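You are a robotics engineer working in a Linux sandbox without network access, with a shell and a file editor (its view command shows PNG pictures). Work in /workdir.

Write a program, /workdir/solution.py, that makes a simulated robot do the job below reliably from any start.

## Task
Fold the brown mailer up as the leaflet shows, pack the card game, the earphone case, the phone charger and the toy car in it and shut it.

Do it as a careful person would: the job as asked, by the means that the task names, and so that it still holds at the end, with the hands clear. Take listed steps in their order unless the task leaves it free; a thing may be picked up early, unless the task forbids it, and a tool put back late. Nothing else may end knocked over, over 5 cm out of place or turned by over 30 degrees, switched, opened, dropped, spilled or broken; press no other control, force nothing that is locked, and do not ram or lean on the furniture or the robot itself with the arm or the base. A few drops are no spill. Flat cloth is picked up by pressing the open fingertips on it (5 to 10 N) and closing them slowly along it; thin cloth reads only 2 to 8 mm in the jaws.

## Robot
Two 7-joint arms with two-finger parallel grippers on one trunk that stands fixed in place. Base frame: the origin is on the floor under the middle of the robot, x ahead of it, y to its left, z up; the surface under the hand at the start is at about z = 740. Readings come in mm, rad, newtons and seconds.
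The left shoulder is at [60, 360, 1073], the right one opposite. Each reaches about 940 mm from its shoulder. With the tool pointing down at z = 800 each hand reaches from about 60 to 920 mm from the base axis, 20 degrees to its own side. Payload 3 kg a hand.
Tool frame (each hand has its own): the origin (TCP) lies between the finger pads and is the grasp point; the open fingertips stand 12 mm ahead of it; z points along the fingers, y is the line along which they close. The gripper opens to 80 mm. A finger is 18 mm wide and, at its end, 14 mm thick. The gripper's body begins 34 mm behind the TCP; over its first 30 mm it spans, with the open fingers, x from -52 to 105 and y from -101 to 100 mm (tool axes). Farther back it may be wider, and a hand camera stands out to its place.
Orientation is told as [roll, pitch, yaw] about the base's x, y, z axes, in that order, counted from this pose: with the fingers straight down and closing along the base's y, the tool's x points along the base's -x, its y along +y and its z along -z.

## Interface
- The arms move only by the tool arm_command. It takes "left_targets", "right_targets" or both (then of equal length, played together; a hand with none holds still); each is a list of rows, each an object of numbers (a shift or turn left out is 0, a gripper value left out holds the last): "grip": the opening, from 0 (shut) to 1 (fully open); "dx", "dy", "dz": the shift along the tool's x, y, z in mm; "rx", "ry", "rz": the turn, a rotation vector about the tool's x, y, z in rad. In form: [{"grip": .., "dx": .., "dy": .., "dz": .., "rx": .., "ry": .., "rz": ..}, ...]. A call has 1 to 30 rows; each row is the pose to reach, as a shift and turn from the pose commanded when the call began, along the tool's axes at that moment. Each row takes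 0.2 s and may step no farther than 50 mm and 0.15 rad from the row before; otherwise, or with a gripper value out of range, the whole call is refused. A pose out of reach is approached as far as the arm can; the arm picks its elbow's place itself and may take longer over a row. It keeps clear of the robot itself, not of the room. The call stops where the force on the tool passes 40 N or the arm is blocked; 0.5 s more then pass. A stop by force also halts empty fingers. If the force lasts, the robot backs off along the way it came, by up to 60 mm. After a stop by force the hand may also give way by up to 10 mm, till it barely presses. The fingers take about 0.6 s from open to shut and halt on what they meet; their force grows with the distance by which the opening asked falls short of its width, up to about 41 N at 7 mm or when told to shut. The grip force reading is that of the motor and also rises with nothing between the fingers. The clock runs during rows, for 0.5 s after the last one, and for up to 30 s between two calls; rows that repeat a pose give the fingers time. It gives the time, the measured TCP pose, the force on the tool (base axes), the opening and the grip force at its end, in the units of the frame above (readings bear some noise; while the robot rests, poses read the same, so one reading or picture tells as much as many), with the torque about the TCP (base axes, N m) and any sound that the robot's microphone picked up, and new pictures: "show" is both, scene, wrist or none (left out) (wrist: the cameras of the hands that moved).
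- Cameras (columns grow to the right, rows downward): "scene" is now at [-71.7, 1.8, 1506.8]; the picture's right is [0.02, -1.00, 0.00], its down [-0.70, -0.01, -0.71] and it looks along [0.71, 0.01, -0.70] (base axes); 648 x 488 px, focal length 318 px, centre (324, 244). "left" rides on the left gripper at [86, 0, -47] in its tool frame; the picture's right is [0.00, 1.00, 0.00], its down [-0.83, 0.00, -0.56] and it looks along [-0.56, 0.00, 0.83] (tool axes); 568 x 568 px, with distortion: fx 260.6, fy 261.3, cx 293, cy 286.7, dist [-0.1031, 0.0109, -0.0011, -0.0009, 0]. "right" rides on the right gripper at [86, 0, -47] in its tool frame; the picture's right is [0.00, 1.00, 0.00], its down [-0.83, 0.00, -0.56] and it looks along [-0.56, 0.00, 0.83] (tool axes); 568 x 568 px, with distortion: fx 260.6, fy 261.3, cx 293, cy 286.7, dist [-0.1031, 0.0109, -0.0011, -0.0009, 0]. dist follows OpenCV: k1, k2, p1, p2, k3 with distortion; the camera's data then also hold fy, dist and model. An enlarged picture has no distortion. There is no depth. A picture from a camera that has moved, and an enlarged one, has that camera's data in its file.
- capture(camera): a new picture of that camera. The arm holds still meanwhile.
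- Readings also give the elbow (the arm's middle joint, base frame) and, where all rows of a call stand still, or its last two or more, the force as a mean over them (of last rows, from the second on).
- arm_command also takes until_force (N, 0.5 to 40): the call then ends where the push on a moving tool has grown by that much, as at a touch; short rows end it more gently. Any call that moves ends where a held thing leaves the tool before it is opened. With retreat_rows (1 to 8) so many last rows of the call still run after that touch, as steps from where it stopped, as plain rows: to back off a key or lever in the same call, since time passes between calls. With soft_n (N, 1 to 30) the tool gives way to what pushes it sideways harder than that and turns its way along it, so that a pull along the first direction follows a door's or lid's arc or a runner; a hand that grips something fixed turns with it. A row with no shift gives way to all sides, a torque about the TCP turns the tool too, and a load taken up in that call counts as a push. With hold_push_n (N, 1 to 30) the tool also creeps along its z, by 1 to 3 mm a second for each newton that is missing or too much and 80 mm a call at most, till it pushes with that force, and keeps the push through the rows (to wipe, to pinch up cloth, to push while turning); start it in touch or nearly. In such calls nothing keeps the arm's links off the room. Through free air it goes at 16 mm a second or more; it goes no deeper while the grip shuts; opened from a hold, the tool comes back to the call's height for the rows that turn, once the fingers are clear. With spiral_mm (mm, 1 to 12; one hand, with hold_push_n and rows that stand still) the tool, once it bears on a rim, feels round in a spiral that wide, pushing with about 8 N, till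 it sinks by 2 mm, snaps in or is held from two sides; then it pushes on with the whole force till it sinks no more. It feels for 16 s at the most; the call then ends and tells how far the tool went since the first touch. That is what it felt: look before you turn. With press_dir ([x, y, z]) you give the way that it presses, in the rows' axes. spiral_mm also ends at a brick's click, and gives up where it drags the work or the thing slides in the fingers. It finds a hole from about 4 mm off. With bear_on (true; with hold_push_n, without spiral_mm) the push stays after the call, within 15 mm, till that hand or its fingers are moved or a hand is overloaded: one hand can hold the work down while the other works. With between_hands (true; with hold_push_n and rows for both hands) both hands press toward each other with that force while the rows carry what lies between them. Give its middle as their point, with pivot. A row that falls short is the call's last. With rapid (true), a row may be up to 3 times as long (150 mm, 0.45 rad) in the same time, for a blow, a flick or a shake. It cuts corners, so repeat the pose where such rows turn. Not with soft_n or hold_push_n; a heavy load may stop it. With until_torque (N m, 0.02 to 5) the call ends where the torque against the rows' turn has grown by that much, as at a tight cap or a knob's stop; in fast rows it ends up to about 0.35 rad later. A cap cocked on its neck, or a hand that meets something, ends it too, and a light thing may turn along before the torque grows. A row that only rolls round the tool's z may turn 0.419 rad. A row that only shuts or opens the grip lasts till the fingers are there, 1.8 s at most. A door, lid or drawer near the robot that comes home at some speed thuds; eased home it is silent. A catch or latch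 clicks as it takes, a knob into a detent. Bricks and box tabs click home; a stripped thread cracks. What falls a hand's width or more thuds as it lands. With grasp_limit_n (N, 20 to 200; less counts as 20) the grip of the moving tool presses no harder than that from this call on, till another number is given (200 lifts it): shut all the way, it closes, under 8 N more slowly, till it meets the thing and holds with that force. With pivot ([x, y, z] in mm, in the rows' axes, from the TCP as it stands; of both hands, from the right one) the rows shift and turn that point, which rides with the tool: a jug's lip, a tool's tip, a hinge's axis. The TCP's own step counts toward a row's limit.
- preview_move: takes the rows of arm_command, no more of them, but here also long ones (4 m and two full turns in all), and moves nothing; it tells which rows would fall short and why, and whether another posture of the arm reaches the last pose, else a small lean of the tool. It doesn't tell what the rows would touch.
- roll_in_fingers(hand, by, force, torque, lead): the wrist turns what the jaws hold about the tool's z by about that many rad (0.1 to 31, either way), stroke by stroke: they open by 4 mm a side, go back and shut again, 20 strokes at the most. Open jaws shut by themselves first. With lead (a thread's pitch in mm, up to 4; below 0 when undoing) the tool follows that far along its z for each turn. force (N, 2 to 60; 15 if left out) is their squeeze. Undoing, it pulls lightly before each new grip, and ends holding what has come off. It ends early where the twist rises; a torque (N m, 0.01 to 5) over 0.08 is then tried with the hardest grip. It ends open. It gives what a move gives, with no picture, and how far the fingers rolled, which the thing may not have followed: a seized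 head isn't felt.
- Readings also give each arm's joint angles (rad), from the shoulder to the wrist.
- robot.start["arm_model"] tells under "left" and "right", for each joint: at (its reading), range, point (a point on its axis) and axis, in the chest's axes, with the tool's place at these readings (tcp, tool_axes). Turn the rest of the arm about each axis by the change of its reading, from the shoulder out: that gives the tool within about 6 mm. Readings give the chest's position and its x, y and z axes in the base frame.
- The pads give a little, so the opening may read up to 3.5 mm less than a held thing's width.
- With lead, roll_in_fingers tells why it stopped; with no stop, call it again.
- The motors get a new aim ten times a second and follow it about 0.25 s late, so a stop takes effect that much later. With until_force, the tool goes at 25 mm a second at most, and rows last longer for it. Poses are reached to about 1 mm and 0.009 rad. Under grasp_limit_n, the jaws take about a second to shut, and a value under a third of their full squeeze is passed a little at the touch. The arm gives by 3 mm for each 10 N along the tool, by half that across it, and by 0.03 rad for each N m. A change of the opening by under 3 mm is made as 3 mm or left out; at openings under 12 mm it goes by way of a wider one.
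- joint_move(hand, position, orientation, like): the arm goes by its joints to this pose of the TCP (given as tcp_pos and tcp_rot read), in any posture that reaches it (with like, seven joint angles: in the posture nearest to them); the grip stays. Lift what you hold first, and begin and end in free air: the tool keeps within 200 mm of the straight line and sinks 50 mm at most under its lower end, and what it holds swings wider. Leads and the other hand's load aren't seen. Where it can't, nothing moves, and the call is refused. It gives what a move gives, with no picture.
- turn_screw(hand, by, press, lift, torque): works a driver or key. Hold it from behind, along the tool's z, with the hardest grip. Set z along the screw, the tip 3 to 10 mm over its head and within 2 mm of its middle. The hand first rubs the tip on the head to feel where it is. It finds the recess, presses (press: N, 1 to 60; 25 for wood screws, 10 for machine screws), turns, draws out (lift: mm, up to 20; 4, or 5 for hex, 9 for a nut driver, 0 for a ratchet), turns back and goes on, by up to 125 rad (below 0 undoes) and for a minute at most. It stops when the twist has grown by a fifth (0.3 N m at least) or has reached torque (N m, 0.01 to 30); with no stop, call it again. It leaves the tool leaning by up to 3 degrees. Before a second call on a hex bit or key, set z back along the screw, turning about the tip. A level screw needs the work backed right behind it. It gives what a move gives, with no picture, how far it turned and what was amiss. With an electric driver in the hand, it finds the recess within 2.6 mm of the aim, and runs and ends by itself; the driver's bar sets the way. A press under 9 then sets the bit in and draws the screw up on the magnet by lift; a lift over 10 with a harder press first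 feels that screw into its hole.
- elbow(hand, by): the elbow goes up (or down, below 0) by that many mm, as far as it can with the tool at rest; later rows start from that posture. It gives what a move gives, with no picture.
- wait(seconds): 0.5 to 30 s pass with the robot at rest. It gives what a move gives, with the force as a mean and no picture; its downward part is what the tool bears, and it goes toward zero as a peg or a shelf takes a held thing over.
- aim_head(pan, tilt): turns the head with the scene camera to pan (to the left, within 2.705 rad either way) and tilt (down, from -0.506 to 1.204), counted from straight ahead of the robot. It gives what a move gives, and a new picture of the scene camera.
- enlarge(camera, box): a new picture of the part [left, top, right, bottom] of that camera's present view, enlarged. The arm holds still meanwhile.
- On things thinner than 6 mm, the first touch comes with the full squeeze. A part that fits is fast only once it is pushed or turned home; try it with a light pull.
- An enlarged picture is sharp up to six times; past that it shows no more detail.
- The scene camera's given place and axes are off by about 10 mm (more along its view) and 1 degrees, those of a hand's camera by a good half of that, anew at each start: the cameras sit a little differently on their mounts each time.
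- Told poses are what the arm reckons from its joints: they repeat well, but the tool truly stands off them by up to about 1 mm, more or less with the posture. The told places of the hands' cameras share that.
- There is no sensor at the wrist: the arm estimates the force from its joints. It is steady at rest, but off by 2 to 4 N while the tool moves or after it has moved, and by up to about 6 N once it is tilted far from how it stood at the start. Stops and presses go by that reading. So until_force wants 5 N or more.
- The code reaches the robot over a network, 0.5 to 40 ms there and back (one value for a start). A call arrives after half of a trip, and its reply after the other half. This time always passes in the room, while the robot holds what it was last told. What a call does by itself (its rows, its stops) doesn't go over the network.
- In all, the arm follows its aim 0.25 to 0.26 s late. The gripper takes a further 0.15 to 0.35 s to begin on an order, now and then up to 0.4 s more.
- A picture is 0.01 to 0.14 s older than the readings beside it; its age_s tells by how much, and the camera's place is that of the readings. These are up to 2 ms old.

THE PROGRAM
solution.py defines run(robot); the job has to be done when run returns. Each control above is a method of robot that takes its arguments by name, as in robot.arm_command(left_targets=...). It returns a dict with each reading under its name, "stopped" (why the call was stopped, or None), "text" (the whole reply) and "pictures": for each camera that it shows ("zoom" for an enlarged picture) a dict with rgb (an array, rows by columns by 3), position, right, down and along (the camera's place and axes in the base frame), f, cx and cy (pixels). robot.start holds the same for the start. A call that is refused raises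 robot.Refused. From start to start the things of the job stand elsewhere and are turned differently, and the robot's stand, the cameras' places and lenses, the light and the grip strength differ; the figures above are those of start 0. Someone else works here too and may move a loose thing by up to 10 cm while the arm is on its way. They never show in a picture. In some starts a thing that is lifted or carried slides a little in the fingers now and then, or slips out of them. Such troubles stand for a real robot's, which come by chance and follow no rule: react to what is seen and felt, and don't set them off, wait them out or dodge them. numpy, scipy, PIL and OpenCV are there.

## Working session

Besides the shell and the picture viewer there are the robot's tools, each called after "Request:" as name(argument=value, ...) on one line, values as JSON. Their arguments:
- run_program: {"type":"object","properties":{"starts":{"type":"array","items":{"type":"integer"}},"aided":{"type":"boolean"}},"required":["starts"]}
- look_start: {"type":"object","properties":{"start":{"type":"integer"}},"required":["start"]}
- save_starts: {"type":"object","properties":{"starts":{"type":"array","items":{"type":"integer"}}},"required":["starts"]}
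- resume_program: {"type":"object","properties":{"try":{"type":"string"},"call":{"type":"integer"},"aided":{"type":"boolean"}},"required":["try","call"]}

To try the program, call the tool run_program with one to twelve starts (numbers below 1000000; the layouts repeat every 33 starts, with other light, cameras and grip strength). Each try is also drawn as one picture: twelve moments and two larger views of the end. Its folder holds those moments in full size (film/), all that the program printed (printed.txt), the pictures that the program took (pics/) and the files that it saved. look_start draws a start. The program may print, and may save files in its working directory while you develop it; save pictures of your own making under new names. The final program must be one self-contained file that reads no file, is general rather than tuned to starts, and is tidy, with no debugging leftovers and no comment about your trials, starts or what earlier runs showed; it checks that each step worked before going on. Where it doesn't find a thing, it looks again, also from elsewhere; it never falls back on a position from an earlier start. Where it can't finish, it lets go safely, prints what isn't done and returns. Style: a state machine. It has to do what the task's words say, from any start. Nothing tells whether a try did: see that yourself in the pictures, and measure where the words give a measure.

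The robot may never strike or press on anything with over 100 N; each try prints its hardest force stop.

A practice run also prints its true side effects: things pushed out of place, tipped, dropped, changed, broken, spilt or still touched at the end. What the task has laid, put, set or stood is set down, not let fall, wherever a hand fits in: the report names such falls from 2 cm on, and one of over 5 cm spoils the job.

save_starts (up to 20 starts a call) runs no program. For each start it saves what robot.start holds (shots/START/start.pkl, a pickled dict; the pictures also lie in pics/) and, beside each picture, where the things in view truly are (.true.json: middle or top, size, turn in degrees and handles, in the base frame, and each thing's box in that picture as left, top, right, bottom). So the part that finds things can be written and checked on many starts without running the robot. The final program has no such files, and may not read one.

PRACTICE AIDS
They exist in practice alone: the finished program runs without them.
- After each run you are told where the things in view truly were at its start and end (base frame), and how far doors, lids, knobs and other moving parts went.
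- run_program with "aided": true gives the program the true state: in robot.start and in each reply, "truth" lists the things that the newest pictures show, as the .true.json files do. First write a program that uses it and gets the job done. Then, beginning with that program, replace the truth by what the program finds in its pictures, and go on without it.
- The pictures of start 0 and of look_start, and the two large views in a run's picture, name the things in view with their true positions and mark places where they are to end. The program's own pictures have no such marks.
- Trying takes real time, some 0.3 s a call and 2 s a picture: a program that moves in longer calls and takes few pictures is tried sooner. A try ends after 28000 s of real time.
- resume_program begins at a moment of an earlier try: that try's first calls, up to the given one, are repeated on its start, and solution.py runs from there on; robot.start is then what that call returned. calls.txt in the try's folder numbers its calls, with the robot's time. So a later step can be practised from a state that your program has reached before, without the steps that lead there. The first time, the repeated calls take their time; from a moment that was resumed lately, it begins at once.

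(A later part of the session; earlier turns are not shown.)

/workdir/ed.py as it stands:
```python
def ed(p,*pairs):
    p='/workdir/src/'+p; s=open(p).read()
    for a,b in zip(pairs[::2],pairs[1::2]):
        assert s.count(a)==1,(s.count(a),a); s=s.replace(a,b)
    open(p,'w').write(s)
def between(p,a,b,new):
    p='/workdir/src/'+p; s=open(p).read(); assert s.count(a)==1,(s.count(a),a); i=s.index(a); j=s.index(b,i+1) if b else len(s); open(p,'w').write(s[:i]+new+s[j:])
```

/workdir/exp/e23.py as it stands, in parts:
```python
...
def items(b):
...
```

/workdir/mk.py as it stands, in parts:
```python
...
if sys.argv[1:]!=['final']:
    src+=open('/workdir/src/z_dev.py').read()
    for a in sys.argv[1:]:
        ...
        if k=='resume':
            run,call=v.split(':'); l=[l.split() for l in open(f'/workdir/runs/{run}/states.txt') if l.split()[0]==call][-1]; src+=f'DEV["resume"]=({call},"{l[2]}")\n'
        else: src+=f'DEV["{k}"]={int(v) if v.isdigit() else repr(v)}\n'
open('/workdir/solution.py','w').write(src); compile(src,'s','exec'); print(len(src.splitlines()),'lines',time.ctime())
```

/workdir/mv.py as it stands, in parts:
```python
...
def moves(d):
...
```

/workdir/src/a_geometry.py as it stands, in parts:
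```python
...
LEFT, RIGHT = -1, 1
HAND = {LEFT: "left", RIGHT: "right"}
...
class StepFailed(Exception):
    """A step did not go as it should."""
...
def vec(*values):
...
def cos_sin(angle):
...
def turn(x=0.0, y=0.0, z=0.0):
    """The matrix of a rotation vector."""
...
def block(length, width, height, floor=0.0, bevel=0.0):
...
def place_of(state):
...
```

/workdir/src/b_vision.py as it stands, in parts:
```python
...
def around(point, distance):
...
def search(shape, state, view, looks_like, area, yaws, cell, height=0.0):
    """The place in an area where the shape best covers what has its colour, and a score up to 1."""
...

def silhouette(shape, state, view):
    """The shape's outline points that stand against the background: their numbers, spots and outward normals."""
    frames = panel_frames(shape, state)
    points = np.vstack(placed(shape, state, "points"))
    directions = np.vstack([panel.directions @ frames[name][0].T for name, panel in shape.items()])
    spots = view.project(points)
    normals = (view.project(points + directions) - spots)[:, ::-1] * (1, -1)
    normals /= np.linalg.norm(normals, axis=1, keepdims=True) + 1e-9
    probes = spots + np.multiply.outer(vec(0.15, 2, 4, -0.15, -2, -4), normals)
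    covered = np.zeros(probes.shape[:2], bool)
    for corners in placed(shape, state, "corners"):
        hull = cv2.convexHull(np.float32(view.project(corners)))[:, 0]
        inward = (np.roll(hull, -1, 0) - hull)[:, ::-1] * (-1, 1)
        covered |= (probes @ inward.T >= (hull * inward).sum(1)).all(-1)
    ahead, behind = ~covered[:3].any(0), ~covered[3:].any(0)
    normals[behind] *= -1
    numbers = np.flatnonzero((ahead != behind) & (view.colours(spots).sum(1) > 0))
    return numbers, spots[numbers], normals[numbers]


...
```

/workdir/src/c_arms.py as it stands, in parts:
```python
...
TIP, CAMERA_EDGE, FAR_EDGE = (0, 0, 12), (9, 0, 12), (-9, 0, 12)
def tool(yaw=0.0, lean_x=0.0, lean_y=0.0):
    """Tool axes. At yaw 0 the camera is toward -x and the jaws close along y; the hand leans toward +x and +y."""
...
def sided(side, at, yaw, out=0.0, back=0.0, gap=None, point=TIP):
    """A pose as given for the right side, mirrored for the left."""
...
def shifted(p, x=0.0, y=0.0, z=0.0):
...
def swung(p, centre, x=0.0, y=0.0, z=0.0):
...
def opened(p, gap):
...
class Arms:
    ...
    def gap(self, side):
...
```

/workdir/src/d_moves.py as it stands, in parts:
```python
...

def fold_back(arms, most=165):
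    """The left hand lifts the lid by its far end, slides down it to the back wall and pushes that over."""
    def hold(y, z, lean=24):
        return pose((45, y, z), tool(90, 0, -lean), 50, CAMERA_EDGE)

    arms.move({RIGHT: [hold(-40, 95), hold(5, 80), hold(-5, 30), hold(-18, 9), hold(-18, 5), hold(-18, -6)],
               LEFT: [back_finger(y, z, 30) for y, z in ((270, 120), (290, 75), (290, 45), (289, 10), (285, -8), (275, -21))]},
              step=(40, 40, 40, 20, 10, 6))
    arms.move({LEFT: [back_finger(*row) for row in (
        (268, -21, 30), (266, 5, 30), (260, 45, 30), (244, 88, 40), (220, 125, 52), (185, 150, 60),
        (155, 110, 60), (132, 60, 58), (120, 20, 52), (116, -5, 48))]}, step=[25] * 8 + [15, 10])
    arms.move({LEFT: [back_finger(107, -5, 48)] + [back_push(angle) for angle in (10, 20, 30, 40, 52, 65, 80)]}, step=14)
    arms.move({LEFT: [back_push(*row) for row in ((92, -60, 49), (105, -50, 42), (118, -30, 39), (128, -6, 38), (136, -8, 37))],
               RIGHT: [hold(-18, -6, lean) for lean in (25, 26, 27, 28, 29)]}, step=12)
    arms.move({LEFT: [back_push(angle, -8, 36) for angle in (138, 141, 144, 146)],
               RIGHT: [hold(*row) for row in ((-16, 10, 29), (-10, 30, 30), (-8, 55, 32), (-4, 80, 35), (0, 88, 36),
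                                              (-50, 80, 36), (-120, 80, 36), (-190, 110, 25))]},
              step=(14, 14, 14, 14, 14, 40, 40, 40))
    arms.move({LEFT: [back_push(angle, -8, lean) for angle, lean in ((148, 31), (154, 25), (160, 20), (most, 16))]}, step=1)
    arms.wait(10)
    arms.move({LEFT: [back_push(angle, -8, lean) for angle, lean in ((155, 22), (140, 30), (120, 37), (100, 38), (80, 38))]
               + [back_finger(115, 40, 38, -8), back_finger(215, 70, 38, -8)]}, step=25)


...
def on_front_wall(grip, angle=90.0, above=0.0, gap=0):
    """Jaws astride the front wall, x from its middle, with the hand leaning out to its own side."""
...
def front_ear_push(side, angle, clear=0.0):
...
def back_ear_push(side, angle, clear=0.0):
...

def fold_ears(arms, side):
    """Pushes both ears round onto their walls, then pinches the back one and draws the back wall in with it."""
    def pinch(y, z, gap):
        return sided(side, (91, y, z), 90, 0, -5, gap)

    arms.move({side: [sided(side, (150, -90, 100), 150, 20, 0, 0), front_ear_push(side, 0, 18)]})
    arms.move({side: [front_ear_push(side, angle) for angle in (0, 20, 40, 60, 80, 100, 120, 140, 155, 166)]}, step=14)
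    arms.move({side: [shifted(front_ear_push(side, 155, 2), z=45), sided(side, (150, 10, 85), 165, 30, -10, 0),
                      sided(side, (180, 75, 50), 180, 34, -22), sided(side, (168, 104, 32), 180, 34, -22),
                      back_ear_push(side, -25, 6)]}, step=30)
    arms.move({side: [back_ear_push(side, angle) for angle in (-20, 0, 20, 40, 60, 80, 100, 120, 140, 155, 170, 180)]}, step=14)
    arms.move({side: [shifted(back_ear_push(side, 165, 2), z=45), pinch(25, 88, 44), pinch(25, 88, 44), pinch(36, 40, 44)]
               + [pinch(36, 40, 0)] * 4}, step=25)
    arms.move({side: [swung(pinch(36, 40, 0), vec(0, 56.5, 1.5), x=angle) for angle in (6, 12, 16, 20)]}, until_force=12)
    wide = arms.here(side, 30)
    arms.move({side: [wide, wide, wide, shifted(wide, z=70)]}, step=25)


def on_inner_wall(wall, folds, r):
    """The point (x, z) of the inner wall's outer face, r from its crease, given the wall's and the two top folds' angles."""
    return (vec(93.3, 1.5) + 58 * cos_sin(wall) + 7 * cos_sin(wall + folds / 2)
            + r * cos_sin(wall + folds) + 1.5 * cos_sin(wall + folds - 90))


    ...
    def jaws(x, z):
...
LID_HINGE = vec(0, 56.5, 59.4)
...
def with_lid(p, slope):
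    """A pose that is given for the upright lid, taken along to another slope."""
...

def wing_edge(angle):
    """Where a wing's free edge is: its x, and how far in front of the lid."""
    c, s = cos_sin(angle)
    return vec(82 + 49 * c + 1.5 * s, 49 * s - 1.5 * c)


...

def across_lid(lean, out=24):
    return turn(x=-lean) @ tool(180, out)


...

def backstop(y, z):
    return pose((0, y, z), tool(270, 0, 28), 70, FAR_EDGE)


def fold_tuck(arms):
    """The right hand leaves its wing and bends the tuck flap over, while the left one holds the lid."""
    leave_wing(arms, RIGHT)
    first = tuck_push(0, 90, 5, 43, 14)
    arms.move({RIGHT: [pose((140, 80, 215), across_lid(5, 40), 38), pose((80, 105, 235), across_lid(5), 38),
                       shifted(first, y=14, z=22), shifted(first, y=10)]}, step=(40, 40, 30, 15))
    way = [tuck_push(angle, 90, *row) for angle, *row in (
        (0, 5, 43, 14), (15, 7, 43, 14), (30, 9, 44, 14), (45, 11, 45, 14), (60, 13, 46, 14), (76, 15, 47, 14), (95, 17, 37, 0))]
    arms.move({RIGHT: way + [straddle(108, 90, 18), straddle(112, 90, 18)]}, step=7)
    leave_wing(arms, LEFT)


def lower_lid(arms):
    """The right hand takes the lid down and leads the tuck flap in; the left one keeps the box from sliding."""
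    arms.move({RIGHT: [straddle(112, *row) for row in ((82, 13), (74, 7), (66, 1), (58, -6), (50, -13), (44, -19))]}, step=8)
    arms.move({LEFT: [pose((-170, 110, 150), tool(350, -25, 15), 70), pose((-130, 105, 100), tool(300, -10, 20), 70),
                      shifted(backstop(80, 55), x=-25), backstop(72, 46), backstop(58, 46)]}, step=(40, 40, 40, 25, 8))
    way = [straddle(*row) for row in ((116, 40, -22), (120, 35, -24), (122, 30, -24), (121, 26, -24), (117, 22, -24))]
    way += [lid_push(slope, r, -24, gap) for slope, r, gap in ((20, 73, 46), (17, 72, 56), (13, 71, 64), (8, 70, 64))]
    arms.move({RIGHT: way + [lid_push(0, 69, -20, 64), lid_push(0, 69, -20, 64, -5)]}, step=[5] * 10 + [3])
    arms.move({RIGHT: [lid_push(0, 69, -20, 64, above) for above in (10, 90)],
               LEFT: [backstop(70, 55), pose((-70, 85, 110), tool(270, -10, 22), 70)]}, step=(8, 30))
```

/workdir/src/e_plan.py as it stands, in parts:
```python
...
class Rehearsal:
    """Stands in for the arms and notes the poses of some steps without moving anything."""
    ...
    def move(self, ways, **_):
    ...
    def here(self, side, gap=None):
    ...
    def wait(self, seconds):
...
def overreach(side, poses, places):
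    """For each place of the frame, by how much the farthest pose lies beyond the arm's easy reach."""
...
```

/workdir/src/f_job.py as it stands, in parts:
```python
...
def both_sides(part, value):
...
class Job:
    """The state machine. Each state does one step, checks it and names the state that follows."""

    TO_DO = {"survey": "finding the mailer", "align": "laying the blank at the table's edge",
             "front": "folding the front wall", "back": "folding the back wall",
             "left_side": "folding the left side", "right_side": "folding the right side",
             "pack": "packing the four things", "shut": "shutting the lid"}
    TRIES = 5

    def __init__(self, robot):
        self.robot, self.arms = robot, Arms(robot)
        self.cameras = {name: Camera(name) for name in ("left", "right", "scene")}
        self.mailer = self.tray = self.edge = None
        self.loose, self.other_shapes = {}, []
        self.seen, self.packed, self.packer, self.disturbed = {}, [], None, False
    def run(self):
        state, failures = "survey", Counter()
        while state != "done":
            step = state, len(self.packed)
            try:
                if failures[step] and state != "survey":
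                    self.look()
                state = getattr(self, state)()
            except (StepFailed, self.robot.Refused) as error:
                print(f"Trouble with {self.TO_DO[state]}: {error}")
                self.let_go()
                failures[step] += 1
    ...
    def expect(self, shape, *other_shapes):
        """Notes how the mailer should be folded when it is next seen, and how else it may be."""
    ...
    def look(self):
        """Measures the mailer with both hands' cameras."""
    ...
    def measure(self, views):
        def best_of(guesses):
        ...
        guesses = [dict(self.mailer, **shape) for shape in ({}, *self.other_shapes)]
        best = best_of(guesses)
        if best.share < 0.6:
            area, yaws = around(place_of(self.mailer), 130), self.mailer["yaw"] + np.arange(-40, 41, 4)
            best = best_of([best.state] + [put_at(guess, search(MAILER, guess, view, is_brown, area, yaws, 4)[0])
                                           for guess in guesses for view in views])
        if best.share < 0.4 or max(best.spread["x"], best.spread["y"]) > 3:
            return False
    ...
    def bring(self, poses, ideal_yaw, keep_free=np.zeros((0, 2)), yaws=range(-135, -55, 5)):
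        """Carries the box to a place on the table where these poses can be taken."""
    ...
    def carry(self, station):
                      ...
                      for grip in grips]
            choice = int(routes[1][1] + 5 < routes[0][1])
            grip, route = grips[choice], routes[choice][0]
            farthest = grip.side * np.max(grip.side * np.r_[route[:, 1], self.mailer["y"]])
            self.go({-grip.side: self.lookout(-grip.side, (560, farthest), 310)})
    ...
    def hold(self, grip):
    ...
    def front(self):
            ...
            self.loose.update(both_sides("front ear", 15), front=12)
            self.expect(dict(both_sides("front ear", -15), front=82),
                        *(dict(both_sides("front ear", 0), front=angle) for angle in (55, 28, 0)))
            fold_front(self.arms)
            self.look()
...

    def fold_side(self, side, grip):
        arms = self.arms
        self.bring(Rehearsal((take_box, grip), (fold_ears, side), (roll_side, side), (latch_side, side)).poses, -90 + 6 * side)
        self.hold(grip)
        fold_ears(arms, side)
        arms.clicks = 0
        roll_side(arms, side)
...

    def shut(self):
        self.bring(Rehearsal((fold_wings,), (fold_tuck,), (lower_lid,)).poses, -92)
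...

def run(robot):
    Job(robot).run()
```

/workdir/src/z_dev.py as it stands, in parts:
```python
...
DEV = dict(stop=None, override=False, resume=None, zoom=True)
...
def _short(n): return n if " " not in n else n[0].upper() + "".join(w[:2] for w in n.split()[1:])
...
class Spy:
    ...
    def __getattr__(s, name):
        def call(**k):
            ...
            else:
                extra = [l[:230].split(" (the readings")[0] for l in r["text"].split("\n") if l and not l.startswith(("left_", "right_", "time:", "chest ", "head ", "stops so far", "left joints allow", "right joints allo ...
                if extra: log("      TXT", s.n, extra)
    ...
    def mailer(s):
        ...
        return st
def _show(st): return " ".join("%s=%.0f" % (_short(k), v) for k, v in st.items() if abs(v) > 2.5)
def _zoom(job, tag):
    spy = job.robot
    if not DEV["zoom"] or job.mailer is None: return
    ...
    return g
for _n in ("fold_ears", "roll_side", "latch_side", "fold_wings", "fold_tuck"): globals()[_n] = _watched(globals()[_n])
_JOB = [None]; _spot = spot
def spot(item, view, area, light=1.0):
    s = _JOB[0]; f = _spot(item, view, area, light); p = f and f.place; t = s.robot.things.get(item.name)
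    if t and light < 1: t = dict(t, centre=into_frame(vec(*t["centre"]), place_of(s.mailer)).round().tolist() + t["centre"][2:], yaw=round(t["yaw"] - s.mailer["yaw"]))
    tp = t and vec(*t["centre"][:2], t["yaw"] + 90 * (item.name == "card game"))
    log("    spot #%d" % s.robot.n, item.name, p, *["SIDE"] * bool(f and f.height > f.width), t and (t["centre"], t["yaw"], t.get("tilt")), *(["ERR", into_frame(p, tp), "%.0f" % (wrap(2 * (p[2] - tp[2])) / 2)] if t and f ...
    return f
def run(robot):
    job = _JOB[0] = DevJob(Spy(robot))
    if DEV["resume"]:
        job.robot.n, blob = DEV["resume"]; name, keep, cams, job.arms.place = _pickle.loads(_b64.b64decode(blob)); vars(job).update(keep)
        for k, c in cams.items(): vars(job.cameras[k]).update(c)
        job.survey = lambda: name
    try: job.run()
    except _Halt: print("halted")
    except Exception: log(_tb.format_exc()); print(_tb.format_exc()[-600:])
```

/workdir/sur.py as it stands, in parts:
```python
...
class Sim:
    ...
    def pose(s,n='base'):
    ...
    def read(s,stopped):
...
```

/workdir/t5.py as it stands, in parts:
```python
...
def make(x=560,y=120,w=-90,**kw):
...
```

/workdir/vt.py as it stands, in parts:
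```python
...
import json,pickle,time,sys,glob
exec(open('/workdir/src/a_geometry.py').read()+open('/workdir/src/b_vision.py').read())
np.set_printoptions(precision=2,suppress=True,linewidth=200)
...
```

View /workdir/pics/m.png

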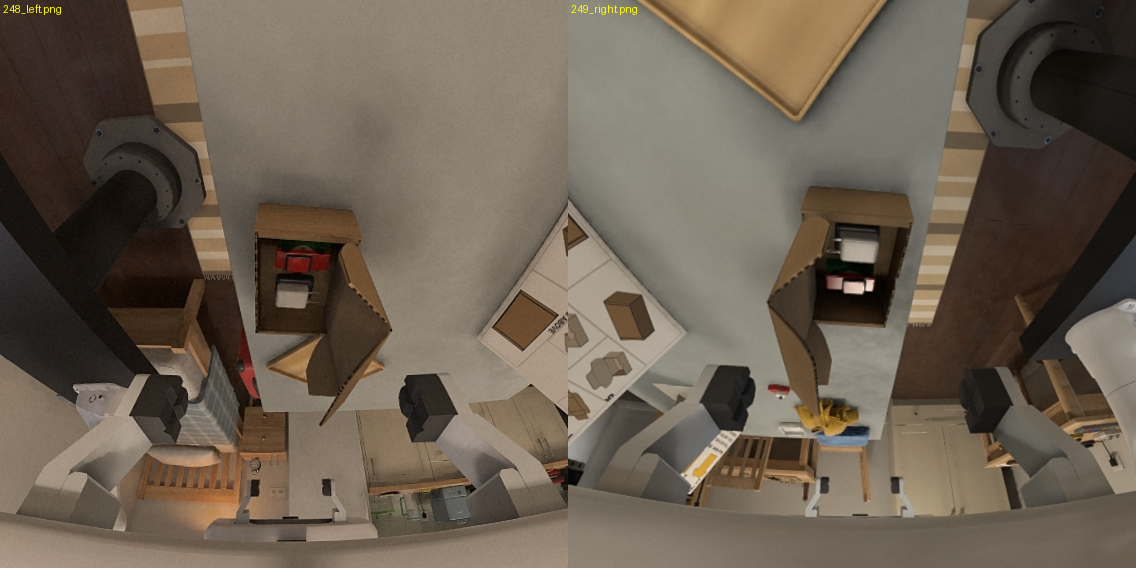

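```bash
cd /workdir && cp -r src src_040 && python - <<'EOF'
from ed import *
between('d_moves.py','def wing_edge(angle):','def across_lid(', '''def on_wing(angle, r):
    """The point of a wing's outer face r from its crease: its x, and how far in front of the lid."""
    c, s = cos_sin(angle)
    return vec(82 + r * c + 1.5 * s, r * s - 1.5 * c)


def wing_jaws(side, x, ahead, gap, slope, up=70):
    """Jaws across the lid's side edge, told by the front pad's upper corner."""
    out = np.interp(x, (84, 130), (69, 45))
    return with_lid(sided(side, LID_HINGE + (x, -ahead, up), 180, out, 0, gap, (-9, gap / 2, 12)), slope)


def wing_push(side, angle, slope, clear=0.0):
    """Shut fingers against the wing's free edge, and past the square against its outer face."""
    x, ahead = on_wing(angle, 49) - (0, 3) if angle <= 90 else on_wing(angle, 32) + (0, 14)
    return wing_jaws(side, x + clear, ahead, 0, slope)


def wing_grasp(side, angle, slope, clear=0.0):
    """The front finger's tip on the wing's outer face, while the rear finger comes up behind the lid."""
    x, ahead = on_wing(angle, 38) - (0, 14) if angle <= 90 else on_wing(angle, np.interp(angle, (90, 150), (24, 33)))
    return wing_jaws(side, x + clear, ahead, ahead + np.interp(angle, (105, 135), (20, 2)), slope)


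def wing_clamp(side, slope, up=70):
    return opened(wing_jaws(side, 52, 4.5, 6, slope, up), 0)


def fork_wings(arms, slope):
    """Both hands take the flat wings loosely between their jaws and twist them forward."""
    def both(make, rows, step):
        arms.move({side: [make(side, *row) for row in rows] for side in HAND}, step=step)

    both(sided, [((200, 50, 190), 180, 25, 10, 50)], 45)
    both(wing_fork, [(0, slope, 50, 85, 85), (0, slope, 50)], (40, 25))
    both(wing_fork, [(angle, slope, 6) for angle in (0, 0, 0, 0, 7, 14, 21, 28, 35, 42, 49, 55)], 40)
    both(wing_fork, [(42, slope - 3, 6), (30, slope - 3, 20), (22, slope - 3, 36), (15, slope - 3, 36, 80, 75)], 20)


def swing_wings(arms, contact, wings, most, slope):
    """The hands come in from the sides and take each wing from its present angle to the one given."""
    arms.move({side: [contact(side, angle, slope, clear) for clear in (55, 55, 55, 30, 12)]
               + [contact(side, between, slope) for between in np.linspace(angle, most, 13)]
               for side, angle in wings.items()}, step=[45] * 3 + [20, 12] + [8] * 13)


def push_wings(arms, wings, slope):
    swing_wings(arms, wing_push, wings, 112, slope)
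    arms.wait(2)
    arms.move({side: [wing_push(side, angle, slope, clear) for angle, clear in ((100, 0), (85, 0), (70, 0), (55, 2), (55, 45))]
               for side in wings}, step=[10] * 4 + [25])


def clamp_wings(arms, wings, slope):
    """Folds the wings flat on the lid between the jaws."""
    swing_wings(arms, wing_grasp, wings, 162, slope)
    arms.move({side: [wing_clamp(side, slope)] * 4 for side in wings})


def leave_wing(arms, side, slope=90.0):
    way = [wing_jaws(side, *row, slope) for row in ((52, 12, 20), (55, 24, 36), (60, 40, 52), (62, 56, 68), (62, 56, 68), (105, 56, 68))]
    arms.move({side: way + [wing_jaws(side, 145, 50, 62, slope, 85)]}, step=(6, 6, 8, 8, 8, 20, 30))


''')
ed('d_moves.py','''def fold_tuck(arms):
    """The right hand leaves its wing and bends the tuck flap over, while the left one holds the lid."""
    leave_wing(arms, RIGHT)
''','''def fold_tuck(arms, slope):
    """Both hands stand the lid upright. The right one then bends the tuck flap over, while the left one holds the lid."""
    arms.move({side: [wing_clamp(side, between, 68.5) for between in np.linspace(slope, 90, 5)] for side in HAND}, step=5)
    arms.wait(3)
    leave_wing(arms, RIGHT)
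''',
'''def backstop(y, z):
    return pose((0, y, z), tool(270, 0, 28), 70, FAR_EDGE)
''','''def backstop(y, z):
    """Open fingers behind the back wall."""
    return pose((0, y, z), turn(y=-15) @ tool(270, 0, 28), 70, FAR_EDGE)
''',
'''pose((-130, 105, 100), tool(300, -10, 20), 70),
                      shifted(backstop(80, 55), x=-25), backstop(72, 46), backstop(58, 46)]}''','''pose((-130, 105, 100), tool(300, -18, 20), 70),
                      shifted(backstop(80, 50), x=-25), backstop(72, 39), backstop(58, 39)]}''',
'''LEFT: [backstop(70, 55), pose((-70, 85, 110), tool(270, -10, 22), 70)]}''','''LEFT: [backstop(70, 48), shifted(backstop(85, 110), x=-70)]}''',
'def fold_back(arms, most=165):','def fold_back(arms, most=162):',
'((148, 31), (154, 25), (160, 20), (most, 16))','((148, 31), (153, 26), (158, 22), (most, 18))')
between('f_job.py','    def shut(self):','def run(robot):','''    def slope(self):
        return 180 - self.mailer["back"] - self.mailer["lid"]

    def wing_angles(self, sides):
        return {side: self.mailer[f"{HAND[side]} wing"] for side in sides}

    def wings(self):
        """Bends both wings until they stand half way in."""
        steps = (fork_wings, 105), (push_wings, dict.fromkeys(HAND, 22), 105), (clamp_wings, dict.fromkeys(HAND, 55), 105)
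        self.bring(Rehearsal(*steps, (fold_tuck, 105), (lower_lid,)).poses, -92)
        if max(self.wing_angles(HAND).values()) < 12:
            fork_wings(self.arms, self.slope())
            self.expect(both_sides("wing", 22))
            self.look()
        push_wings(self.arms, self.wing_angles(HAND), self.slope())
        self.expect(both_sides("wing", 57))
        self.look()
        return "shut"

    def take_lid(self):
        """Clamps both wings on the lid. Where the jaws' gap tells that a wing is not flat, that hand starts again."""
        arms, sides = self.arms, list(HAND)
        for _ in range(3):
            clamp_wings(arms, self.wing_angles(sides), self.slope())
            sides = [side for side in sides if not 4.5 < arms.gap(side) < 14]
            self.expect({f"{name} wing": 57 if side in sides else 102 for side, name in HAND.items()})
            if not sides:
                return
            for side in sides:
                leave_wing(arms, side, self.slope())
            if len(sides) == 2:
                self.look()
            push_wings(arms, dict.fromkeys(sides, 42), self.slope())
            if len(sides) == 2:
                self.look()
        for side in set(HAND) - set(sides):
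            leave_wing(arms, side, self.slope())
        raise StepFailed("a wing does not fold flat")

    def shut(self):
        self.take_lid()
        fold_tuck(self.arms, self.slope())
        lower_lid(self.arms)
        self.expect(dict(lid=90, tuck=90), {"lid": 70}, {"lid": 40})
        self.look()
        if self.mailer["lid"] < 84:
            raise StepFailed("the lid does not stay shut")
        return "done"


''')
ed('f_job.py','''            self.look()
            return "shut"
        following''','''            self.look()
            return "wings"
        following''',
'"pack": "packing the four things", "shut"','"pack": "packing the four things", "wings": "folding the lid\'s wings", "shut"')
EOF
sed -n 1,200p mock.py | cut -c1-260
```

```text
"""the stand-in with cameras, tray and items: python mock.py LAYOUT [stop]"""
import sys,os,pickle,numpy as np,cv2,sur,ik
from sur import Rot,D
LAY=pickle.load(open('/workdir/lay.pkl','rb'))
for L in LAY: L['edge']=min((428,478,528),key=lambda e:abs(e-L['edge']))
sur.ITEMS['phone charger']=((46,36,20),.03,'.95 .95 .95'); sur.ITEMS['earphone case']=((56,44,20),.03,'.15 .15 .15')
LONG={'F':'front wall','B':'back wall','lid':'lid','tuck':'tuck flap'}
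for k,n in (('L','left'),('R','right')): LONG.update({k+'o':n+' outer wall',k+'t':n+' wall top',k+'i':n+' inner wall',k+'Fe':n+' front ear',k+'Be':n+' back ear',k+'w':n+' lid wing'})
class Mock(sur.Sim):
    def __init__(s,i,**kw):
        L=LAY[i]; x,y,w=L['tray']; xml=getattr(sur,'xml0',sur.xml); sur.xml0=xml
        tray=f'<body name="tray" pos="{x/1e3} {y/1e3} .74" euler="0 0 {w}">'+''.join(f'<geom name="tray{k}" type="box" pos="{p}" size="{z}" rgba=".8 .58 .3 1"/>' for k,(p,z) in enumerate((('0 0 .0025','.09 .1125 .0025'),('.0875 0 .008','.0025 .1125 .008'),('-.
        sur.xml=lambda P:xml(P).replace('</worldbody>',tray+'</worldbody>').replace('.5 .56 .56 1','.55 .55 .55 1')
        kw.setdefault('pose',tuple(L['m'])); kw.setdefault('items',{n:(p[0],p[1],745.2+sur.ITEMS[n][0][2]/2,p[2]) for n,p in L['items'].items()})
        super().__init__(edge=L['edge'],mup=1.1,**kw); r=np.random.default_rng(i); s.err={c:(r.normal(0,3,3),Rot.from_rotvec(r.normal(0,.3*D,3)).as_matrix()) for c in ('left','right','scene')}
        s.pan,s.tilt=.1,.8; s.start.update({'head pan, tilt':[.1,.8],'truth':[]}); s.nl=len(s.latched); s.pics=[]; s.hook=None
    def arm_command(s,**k):
        if s.hook: s.hook(s,k)
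        r=super().arm_command(**k)
        if len(s.latched)>s.nl: r['text']='heard: click, click'; s.nl=len(s.latched)
        if r['stopped']: r['text']='stopped in row %d: '%s.row+{'force':'the force passed its limit','touch':'touch','slip':'the held thing left the tool'}[r['stopped']]
        return r
    slips={}
    def trip(s,rows):
        for n,x in list(s.slips.items()):
            p,_=s.pose(n); q,R=s.pose(); loc=(p-q)@R
            if p[2]>780 and abs(loc[0])<x:
                del s.slips[n]; b=s.m.body(n); s.d.qpos[s.m.jnt_qposadr[b.jntadr[0]]+2]-=.016; s.tick(s.cmd,15); return 'slip'
    def aim_head(s,pan,tilt): s.pan,s.tilt=pan,tilt; return s.capture('scene')
    def enlarge(s,camera,box):
        bad={k:v for k,v in s.touch.items() if v>1 and ('.' in k.split('>')[1] or 'tray' in k or k.split('.')[1][:3] not in('pad','tip','fin'))}
        if bad: open('log.txt','a').write('      touch '+' '.join('%s:%.0f'%kv for kv in bad.items())+'\n')
        s.touch={}; s.snap('%.0f'%s.d.time,az=-60,el=35,dist=800); return dict(s.read(None),truth=s.things())
    def things(s):
        q=s.truth(); out=[dict(name='brown mailer',centre=[q['x'],q['y'],q['z']],yaw=q['yaw'],tilt=q['tilt'])]+[dict(name='brown mailer '+LONG[k],now=v) for k,v in q['ang'].items()]
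        for n in s.P['items']: p,R=s.pose(n); out.append(dict(name=n,centre=p.round(1).tolist(),yaw=round(np.arctan2(R[1,0],R[0,0])/D),tilt=round(np.arccos(np.clip(R[2,2],-1,1))/D)))
        return out
    def capture(s,camera):
        if camera=='scene':
            o=np.array([-71.7,1.8,1506.8]); A=(Rot.from_euler('ZY',[s.pan,s.tilt]).as_matrix()@np.array([[0,-1,0],[0,0,-1],[1,0,0.]]).T).T; W,H,f=648,488,318
        else:
            p,R=s.pose(camera); o=p+R@[86,0,-47]; A=np.array([[0,1,0],[-.829,0,-.559],[-.559,0,.829]])@R.T; W,H,f=568,568,260
        e,E=s.err[camera]; ot=(o+e@A)/1e3; At=E@A; im=np.full((H*2,W*2,3),(62,56,52),np.uint8); polys=[]
        for g,(pts,eq) in enumerate(s.hulls()):
            name=s.m.geom(g).name; Rg=s.d.geom_xmat[g].reshape(3,3); P=pts@Rg.T+s.d.geom_xpos[g]
            if name=='table':
                x0,x1,y0,y1=P[:,0].min(),P[:,0].max(),-.5,1.1
                for x in np.arange(x0,x1,.05):
                    for y in np.arange(y0,y1,.05): polys.append((-1e3,np.array([[x+a,y+b,.74] for a in (0,.0505) for b in (0,.0505)]),(135,135,135)))
            elif not name.startswith(camera+'.'):
                hand='.' in name; inside=name in sur.ITEMS and (abs((s.pose(name)[0]-s.pose()[0])@s.pose()[1])[:2]<(85,56)).all()
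                polys.append((P[:,2].mean()+(.02 if inside else 0)+hand*.1-(.02 if name.startswith('tray') else 0),P,tuple(map(float,s.m.geom_rgba[g][:3]*225))))
        for _,P,c in sorted(polys,key=lambda t:t[0]):
            q=(P-ot)@At.T
            if q[:,2].min()>.02: cv2.fillConvexPoly(im,cv2.convexHull(np.int32(((q[:,:2]/q[:,2:]*f+(W/2,H/2))*2-.5)*16)),c,shift=4)
        im=cv2.resize(im,(W,H),interpolation=cv2.INTER_AREA); s.pics.append(im)
        return dict(s.read(None),truth=s.things(),pictures={camera:dict(rgb=im,position=o,right=A[0],down=A[1],along=A[2],f=f,cx=W/2,cy=H/2)})
def margins(s):
    out=[]
    for t,cmd in s.track[::3]:
        for h,(p,R) in cmd.items():
            m=ik.ARM[h].margin(p,R)[0]
            if m<.12: out.append('%s t%.0f %s %.1f'%(h[0],t,p.round().astype(int).tolist(),m))
    return out
def load():
    import glob; G={}; exec(''.join(open(f).read() for f in sorted(glob.glob('/workdir/src/[a-z]_*.py'))),G); return G
def enter(d):
    os.makedirs(d,exist_ok=True); os.chdir(d)
    for f in ('log.txt','moves.txt','states.txt','looks.txt'): open(f,'w').close()
if __name__=='__main__':
    i=int(sys.argv[1]); enter(f'/workdir/mock/{i}'); G=load(); G['DEV'].update(stop=(sys.argv[2:] or [None])[0]); s=Mock(i); G['run'](s); pickle.dump((s.state(),open('states.txt').read().splitlines()[-1]),open(f'/workdir/mock/{i}_{G["DEV"]["stop"]}.pkl','wb'))
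    print(open('log.txt').read()); print('IK',margins(s)); s.film(6,'film.png')
```

```bash
cd /workdir && python - <<'EOF'
from ed import *
between('d_moves.py','def fold_ears(arms, side):','def on_inner_wall(','''def fold_front_ear(arms, side):
    arms.move({side: [sided(side, (150, -90, 100), 150, 20, 0, 0), front_ear_push(side, 0, 18)]})
    arms.move({side: [front_ear_push(side, angle) for angle in (0, 20, 40, 60, 80, 100, 120, 140, 155, 166)]}, step=14)
    arms.move({side: [shifted(front_ear_push(side, 155, 2), z=45)]}, step=30)


def ear_pinch(side, y, z, gap):
    return sided(side, (91, y, z), 90, 0, -5, gap)


def fold_back_ear(arms, side, angle):
    """Gets behind the back ear, which stands at the angle given, pushes it round onto its wall and then pinches it."""
    x, y = vec(78, 84) + 53 * cos_sin(-min(angle, -20))
    arms.move({side: [sided(side, (150, 10, 85), 165, 30, -10, 0)]
               + [sided(side, at, 180, 34, -22, 0) for at in ((180, 75, 50), (170, y + 3, 32), (x, y, 28))]}, step=30)
    arms.move({side: [back_ear_push(side, angle) for angle in (-20, 0, 20, 40, 60, 80, 100, 120, 140, 155, 170, 180)]}, step=14)
    arms.move({side: [shifted(back_ear_push(side, 165, 2), z=45)] + [ear_pinch(side, 25, 88, 44)] * 2
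               + [ear_pinch(side, 36, 40, gap) for gap in (44, 0, 0, 0, 0)]}, step=25)


def draw_back_wall_in(arms, side):
    arms.move({side: [swung(ear_pinch(side, 36, 40, 0), vec(0, 56.5, 1.5), x=angle) for angle in (6, 12, 16, 20)]}, until_force=12)


def leave_ear(arms, side):
    wide = arms.here(side, 30)
    arms.move({side: [wide, wide, wide, shifted(wide, z=70)]}, step=25)


''')
ed('f_job.py','''        self.bring(Rehearsal((take_box, grip), (fold_ears, side), (roll_side, side), (latch_side, side)).poses, -90 + 6 * side)
        self.hold(grip)
        fold_ears(arms, side)
''','''        steps = (take_box, grip), (fold_front_ear, side), (fold_back_ear, side, -30), (roll_side, side), (latch_side, side)
        self.bring(Rehearsal(*steps).poses, -90 + 6 * side)
        self.hold(grip)
        self.fold_ears(side)
''','''    def fold_side(self, side, grip):
''','''    def fold_ears(self, side):
        arms = self.arms
        fold_front_ear(arms, side)
        for farther_back in (0, 15, 30):
            fold_back_ear(arms, side, self.mailer[f"{HAND[side]} back ear"] - farther_back)
            pinched = arms.gap(side) > 1.5
            if pinched:
                draw_back_wall_in(arms, side)
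            leave_ear(arms, side)
            if pinched:
                return
        raise StepFailed("the back ear does not stand along the side")

    def fold_side(self, side, grip):
''',
'''            choice = int(routes[1][1] + 5 < routes[0][1])
            grip, route = grips[choice], routes[choice][0]
''','''            costs = [cost + overreach(grip.side, [on_front_wall(grip)], place_of(self.mailer))[0].clip(0) ** 2
                     for grip, (_, cost) in zip(grips, routes)]
            choice = int(costs[1] + 5 < costs[0])
            grip, route = grips[choice], routes[choice][0]
''',
'''        best = best_of(guesses)
        if best.share < 0.6:
''','''        best = best_of(guesses)
        enough = 0.6 if "left wall" in self.mailer else 0.42
        if best.share < enough + 0.15:
''','if best.share < 0.4 or max','if best.share < enough or max',
'''            self.expect(dict(both_sides("front ear", -15), front=82),
                        *(dict(both_sides("front ear", 0), front=angle) for angle in (55, 28, 0)))
''','''            self.expect(dict(both_sides("front ear", -14), front=84),
                        *(dict(both_sides("front ear", 0), front=angle) for angle in (82, 55, 28, 0)))
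''')
between('b_vision.py','def spot(item, view','def silhouette(','''def spot(item, view, area, light=1.0):
    """The item as it lies in an area of a view, flat or on its side, in the light given or in a shadow; or None."""
    def match(item, light, area, yaws, cell):
        shape = block(item.length, item.width, item.height, item.floor, item.bevel)
        return search(shape, {}, view, lambda colours: item.looks_like(colours / light), area, yaws, cell, item.floor + item.height)

    flat = item._replace(width=max(item.width, item.height), height=min(item.width, item.height))
    upright = flat._replace(width=flat.height, height=flat.width)
    best = 0.42, None
    for lying, lit, handicap in ((flat, light, 0), (flat, 0.68 * light, 0.1), (upright, light, 0.12), (upright, 0.68 * light, 0.2)):
        if best[0] < 0.55:
            place, score = match(lying, lit, area, range(0, 180, 10), 2.5)
            best = max(best, (score - handicap, (lying, lit, place)), key=lambda pair: pair[0])
    if best[1] is None:
        return None
    lying, lit, place = best[1]
    return lying._replace(place=match(lying, lit, around(place, 6), place[2] + np.arange(-12, 13, 2), 0.8)[0])


''')
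ed('z_dev.py','for _n in ("fold_ears", "roll_side", "latch_side", "fold_wings", "fold_tuck")','for _n in ("leave_ear", "latch_side", "fork_wings", "push_wings", "clamp_wings", "fold_tuck", "lower_lid")',
'''        job.robot.n, blob = DEV["resume"]; name, keep''','''        job.robot.n, blob = min(DEV["resume"].items(), key=lambda kv: np.abs(np.subtract(kv[0], robot.start["left_tcp_pos"] + robot.start["right_tcp_pos"])).sum())[1]; name, keep''',
'''job.survey = lambda: name''','''job.survey = lambda: DEV.get("as", name)''',
'''def _show(st): return " ".join("%s=%.0f" % (_short(k), v) for k, v in st.items() if abs(v) > 2.5)''',
'''def _show(st):
    done = lambda k, v: ("ear" in k or "wall" in k or "top" in k) and 79 < v < 100 or k in ("front", "back") and 88.5 < v < 91.5
    return " ".join("%s=%.0f" % (_short(k), v) for k, v in sorted(st.items()) if abs(v) > 2.5 and not done(k, v))''',
'''l.startswith(("left_", "right_", "time:",''','''"by as much as was asked" not in l and not l.startswith(("left_", "right_", "time:",''')
s=open('src/z_dev.py').read().replace('if l and not "by as','if l and "by as'); open('src/z_dev.py','w').write(s)
s=open('mk.py').read()
s=s.replace('''            run,call=v.split(':'); l=[l.split() for l in open(f'/workdir/runs/{run}/states.txt') if l.split()[0]==call][-1]; src+=f'DEV["resume"]=({call},"{l[2]}")\\n'
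''','''            from mv import moves
            R={}
            for one in v.split(','):
                run,call=one.split(':'); l=[l.split() for l in open(f'/workdir/runs/{run}/states.txt') if l.split()[0]==call][-1]
                m=[m for m in moves(run) if m['n']<=int(call)][-1]; R[tuple(m['left']['p'].tolist()+m['right']['p'].tolist())]=(int(call),l[2])
            src+=f'DEV["resume"]={R!r}\\n'
''')
open('mk.py','w').write(s)
EOF
grep -n "by as much" src/z_dev.py | cut -c1-220; grep -n "SHUT" runs/040_start{1,4,8,0,16}/log.txt | head -8; sed -n '211,213p' runs/040_start1/calls.txt; sed -n '190,192p' runs/040_start4/calls.txt; cat slip.py | head -20 | cut -c1-220
```

```text
24:                extra = [l[:230].split(" (the readings")[0] for l in r["text"].split("\n") if l and "by as much as was asked" not in l and not l.startswith(("left_", "right_", "time:", "chest ", "head ", "stops so far
runs/040_start1/log.txt:60:SHUT 4 #212 t385
runs/040_start4/log.txt:56:SHUT 4 #191 t356
runs/040_start8/log.txt:56:SHUT 4 #191 t350
runs/040_start8/log.txt:63:SHUT 4 #214 t398
runs/040_start0/log.txt:55:SHUT 4 #193 t370
runs/040_start16/log.txt:66:SHUT 4 #218 t396
211 385.3 s capture
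212 385.5 s enlarge
213 387.5 s arm_command
190 355.8 s capture
191 356.0 s enlarge
192 357.5 s arm_command
import sys,pickle,mock
from mock import *
i=int(sys.argv[1]); tag=sys.argv[2]; slips=eval(sys.argv[3]); st,line=pickle.load(open(f'/workdir/mock/{i}_pack.pkl','rb'))
enter(f'/workdir/mock/{i}{tag}'); G=load(); G['DEV'].update(stop='shut',resume=(0,line.split()[2])); s=Mock(i); s.restore(st); s.nl=2; s.start['truth']=[]
s.slips={dict(g='card game',e='earphone case',c='toy car',p='phone charger')[k]:v for k,v in slips.items()}
G['run'](s); print(open('log.txt').read()); q,R=s.pose()
for n in s.P['items']: p,Q=s.pose(n); print(n,((p-q)@R).round(),round(np.degrees(np.arccos(min(1,Q[2,2])))))
print('IK',margins(s))
```

```bash
cd /workdir && python - <<'EOF'
from ed import *
ed('z_dev.py','robot.start["left_tcp_pos"] + robot.start["right_tcp_pos"]','np.r_[robot.start["left_tcp_pos"], robot.start["right_tcp_pos"]]')
s=open('slip.py').read().replace("stop='shut',resume=(0,line.split()[2])","stop='wings',resume={(0,)*6:(0,line.split()[2])}"); open('slip.py','w').write(s)
EOF
(timeout 500 python mock.py 10 > mock/10.out 2>&1 &) ; timeout 500 python mock.py 6 > mock/6.out 2>&1; sleep 8; for i in 6 10; do grep -v "spot\|^PACK\|ALIGN" mock/$i.out | cut -c1-170 | tail -42; done
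```

```text
    push_wings #366 t573 g-0/-0 back=85 front=85 Lwi=104 lid=-19 Rwi=105 x=548 y=75 yaw=-73
    look #371 t577 ok 0.96 cpu0.1 back=85 front=85 Lwi=104 lid=-19 Rwi=105 x=548 y=75 yaw=-73 | ERR -0.1 0.3 0.0 Linwa=8 Lto=-8 Lwi=-47 Rinwa=8 Rto=-8 Rwi=-48
    clamp_wings #374 t584 g3/3 back=85 front=85 Lwi=180 lid=-19 Rwi=180 x=543 y=72 yaw=-73
    look #381 t594 ok 0.96 cpu0.1 back=85 front=85 Lwi=104 lid=-19 Rwi=105 x=545 y=76 yaw=-70 | ERR -0.0 0.2 0.0 Linwa=8 Lto=-8 Lwi=-47 Rinwa=8 Rto=-8 Rwi=-47
    push_wings #385 t604 g-0/-0 back=85 front=85 Lwi=104 lid=-19 Rwi=105 x=545 y=76 yaw=-70
    look #390 t607 ok 0.97 cpu0.1 back=85 front=85 Lwi=104 lid=-19 Rwi=105 x=545 y=76 yaw=-70 | ERR -0.2 0.2 0.0 Linwa=8 Lto=-8 Lwi=-47 Rinwa=8 Rto=-8 Rwi=-46
    FAILED StepFailed: a wing does not fold flat
    failed #391 t607 g80/80 back=85 front=85 Lwi=104 lid=-19 Rwi=105 x=545 y=76 yaw=-70
    look #398 t612 ok 0.97 cpu0.1 back=85 front=85 Lwi=104 lid=-19 Rwi=105 x=545 y=76 yaw=-70 | ERR -0.2 0.2 0.0 Linwa=8 Lto=-8 Lwi=-47 Rinwa=8 Rto=-8 Rwi=-46
SHUT 4 #398 t612
    clamp_wings #401 t619 g3/3 back=85 front=85 Lwi=180 lid=-19 Rwi=180 x=539 y=75 yaw=-70
    look #408 t628 ok 0.97 cpu0.1 back=85 front=85 Lwi=104 lid=-19 Rwi=105 x=540 y=80 yaw=-68 | ERR -0.3 0.2 0.0 Linwa=8 Lto=-8 Lwi=-47 Rinwa=8 Rto=-8 Rwi=-45
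    push_wings #412 t638 g-0/-0 back=85 front=85 Lwi=104 lid=-19 Rwi=105 x=540 y=80 yaw=-68
    look #417 t642 ok 0.96 cpu0.1 back=85 front=85 Lwi=104 lid=-19 Rwi=105 x=540 y=80 yaw=-68 | ERR -0.2 0.2 0.0 Linwa=8 Lto=-8 Lwi=-47 Rinwa=8 Rto=-8 Rwi=-45
    clamp_wings #420 t649 g3/3 back=85 front=85 Lwi=180 lid=-19 Rwi=180 x=534 y=79 yaw=-68
    look #427 t658 ok 0.96 cpu0.1 back=85 front=85 Lwi=104 lid=-19 Rwi=105 x=536 y=83 yaw=-65 | ERR -0.2 0.3 0.0 Linwa=8 Lto=-8 Lwi=-47 Rinwa=8 Rto=-8 Rwi=-44
    push_wings #431 t668 g-0/-0 back=85 front=85 Lwi=104 lid=-19 Rwi=105 x=536 y=83 yaw=-65
    look #436 t672 ok 0.96 cpu0.1 back=85 front=85 Lwi=104 lid=-19 Rwi=105 x=536 y=83 yaw=-65 | ERR -0.3 0.2 0.1 Linwa=8 Lto=-8 Lwi=-47 Rinwa=8 Rto=-8 Rwi=-43
    clamp_wings #439 t679 g3/3 back=85 front=85 Lwi=180 lid=-19 Rwi=180 x=531 y=80 yaw=-65
    look #446 t689 ok 0.95 cpu0.1 back=85 front=85 Lwi=104 lid=-19 Rwi=105 x=532 y=83 yaw=-62 | ERR -0.2 0.3 -0.0 Linwa=8 Lto=-8 Lwi=-47 Rinwa=8 Rto=-8 Rwi=-41
    push_wings #450 t699 g-0/-0 back=85 front=85 Lwi=105 lid=-19 Rwi=105 x=532 y=83 yaw=-62
    look #455 t703 ok 0.95 cpu0.1 back=85 front=85 Lwi=105 lid=-19 Rwi=105 x=532 y=83 yaw=-62 | ERR -0.1 0.2 0.1 Linwa=8 Lto=-8 Lwi=-48 Rinwa=8 Rto=-8 Rwi=-41
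    FAILED StepFailed: a wing does not fold flat
    failed #456 t703 g80/80 back=85 front=85 Lwi=105 lid=-19 Rwi=105 x=532 y=83 yaw=-62
    look #463 t707 ok 0.95 cpu0.1 back=85 front=85 Lwi=105 lid=-19 Rwi=105 x=532 y=83 yaw=-62 | ERR -0.1 0.2 0.1 Linwa=8 Lto=-8 Lwi=-48 Rinwa=8 Rto=-8 Rwi=-40
SHUT 4 #463 t707
    clamp_wings #466 t714 g3/3 back=85 front=85 Lwi=180 lid=-19 Rwi=180 x=526 y=82 yaw=-62
    look #473 t724 ok 0.95 cpu0.1 back=85 front=85 Lwi=104 lid=-19 Rwi=105 x=528 y=86 yaw=-59 | ERR -0.2 0.3 -0.0 Linwa=8 Lto=-8 Lwi=-47 Rinwa=8 Rto=-8 Rwi=-39
    push_wings #477 t734 g-0/-0 back=85 front=85 Lwi=105 lid=-19 Rwi=105 x=528 y=86 yaw=-59
    look #482 t738 ok 0.95 cpu0.1 back=85 front=85 Lwi=105 lid=-19 Rwi=105 x=528 y=86 yaw=-59 | ERR -0.2 0.2 0.1 Linwa=8 Lto=-8 Lwi=-48 Rinwa=8 Rto=-8 Rwi=-38
    clamp_wings #485 t745 g3/3 back=85 front=85 Lwi=180 lid=-19 Rwi=180 x=523 y=83 yaw=-59
    look #492 t755 ok 0.95 cpu0.1 back=85 front=85 Lwi=104 lid=-19 Rwi=105 x=524 y=87 yaw=-56 | ERR -0.2 0.2 0.0 Linwa=8 Lto=-8 Lwi=-47 Rinwa=8 Rto=-8 Rwi=-38
    push_wings #496 t765 g-0/-0 back=85 front=85 Lwi=105 lid=-19 Rwi=105 x=524 y=87 yaw=-56
    look #501 t769 ok 0.95 cpu0.1 back=85 front=85 Lwi=105 lid=-19 Rwi=105 x=524 y=87 yaw=-56 | ERR -0.1 0.1 0.1 Linwa=8 Lto=-8 Lwi=-48 Rinwa=8 Rto=-8 Rwi=-37
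    clamp_wings #504 t776 g3/3 back=85 front=85 Lwi=180 lid=-19 Rwi=180 x=518 y=84 yaw=-56
    look #511 t786 ok 0.90 cpu0.1 back=85 front=85 Lwi=105 lid=-19 Rwi=105 x=519 y=89 yaw=-53 | ERR -0.2 0.2 0.1 Linwa=8 Lto=-8 Lwi=-48 Rinwa=8 Rto=-8 Rwi=-38
    push_wings #515 t796 g-0/-0 back=85 front=85 Lwi=105 lid=-19 Rwi=105 x=519 y=89 yaw=-53
    look #520 t800 ok 0.94 cpu0.1 back=85 front=85 Lwi=105 lid=-19 Rwi=105 x=518 y=89 yaw=-53 | ERR -0.1 0.1 0.1 Linwa=8 Lto=-8 Lwi=-48 Rinwa=8 Rto=-8 Rwi=-35
    FAILED StepFailed: a wing does not fold flat
    failed #521 t800 g80/80 back=85 front=85 Lwi=105 lid=-19 Rwi=105 x=518 y=89 yaw=-53

IK ['r t739 [687, -13, 866] 0.1', 'r t770 [688, -4, 866] -1.0', 'r t771 [681, 6, 866] -1.0', 'r t782 [675, -4, 887] 0.1', 'r t788 [680, -26, 877] -1.0']
```

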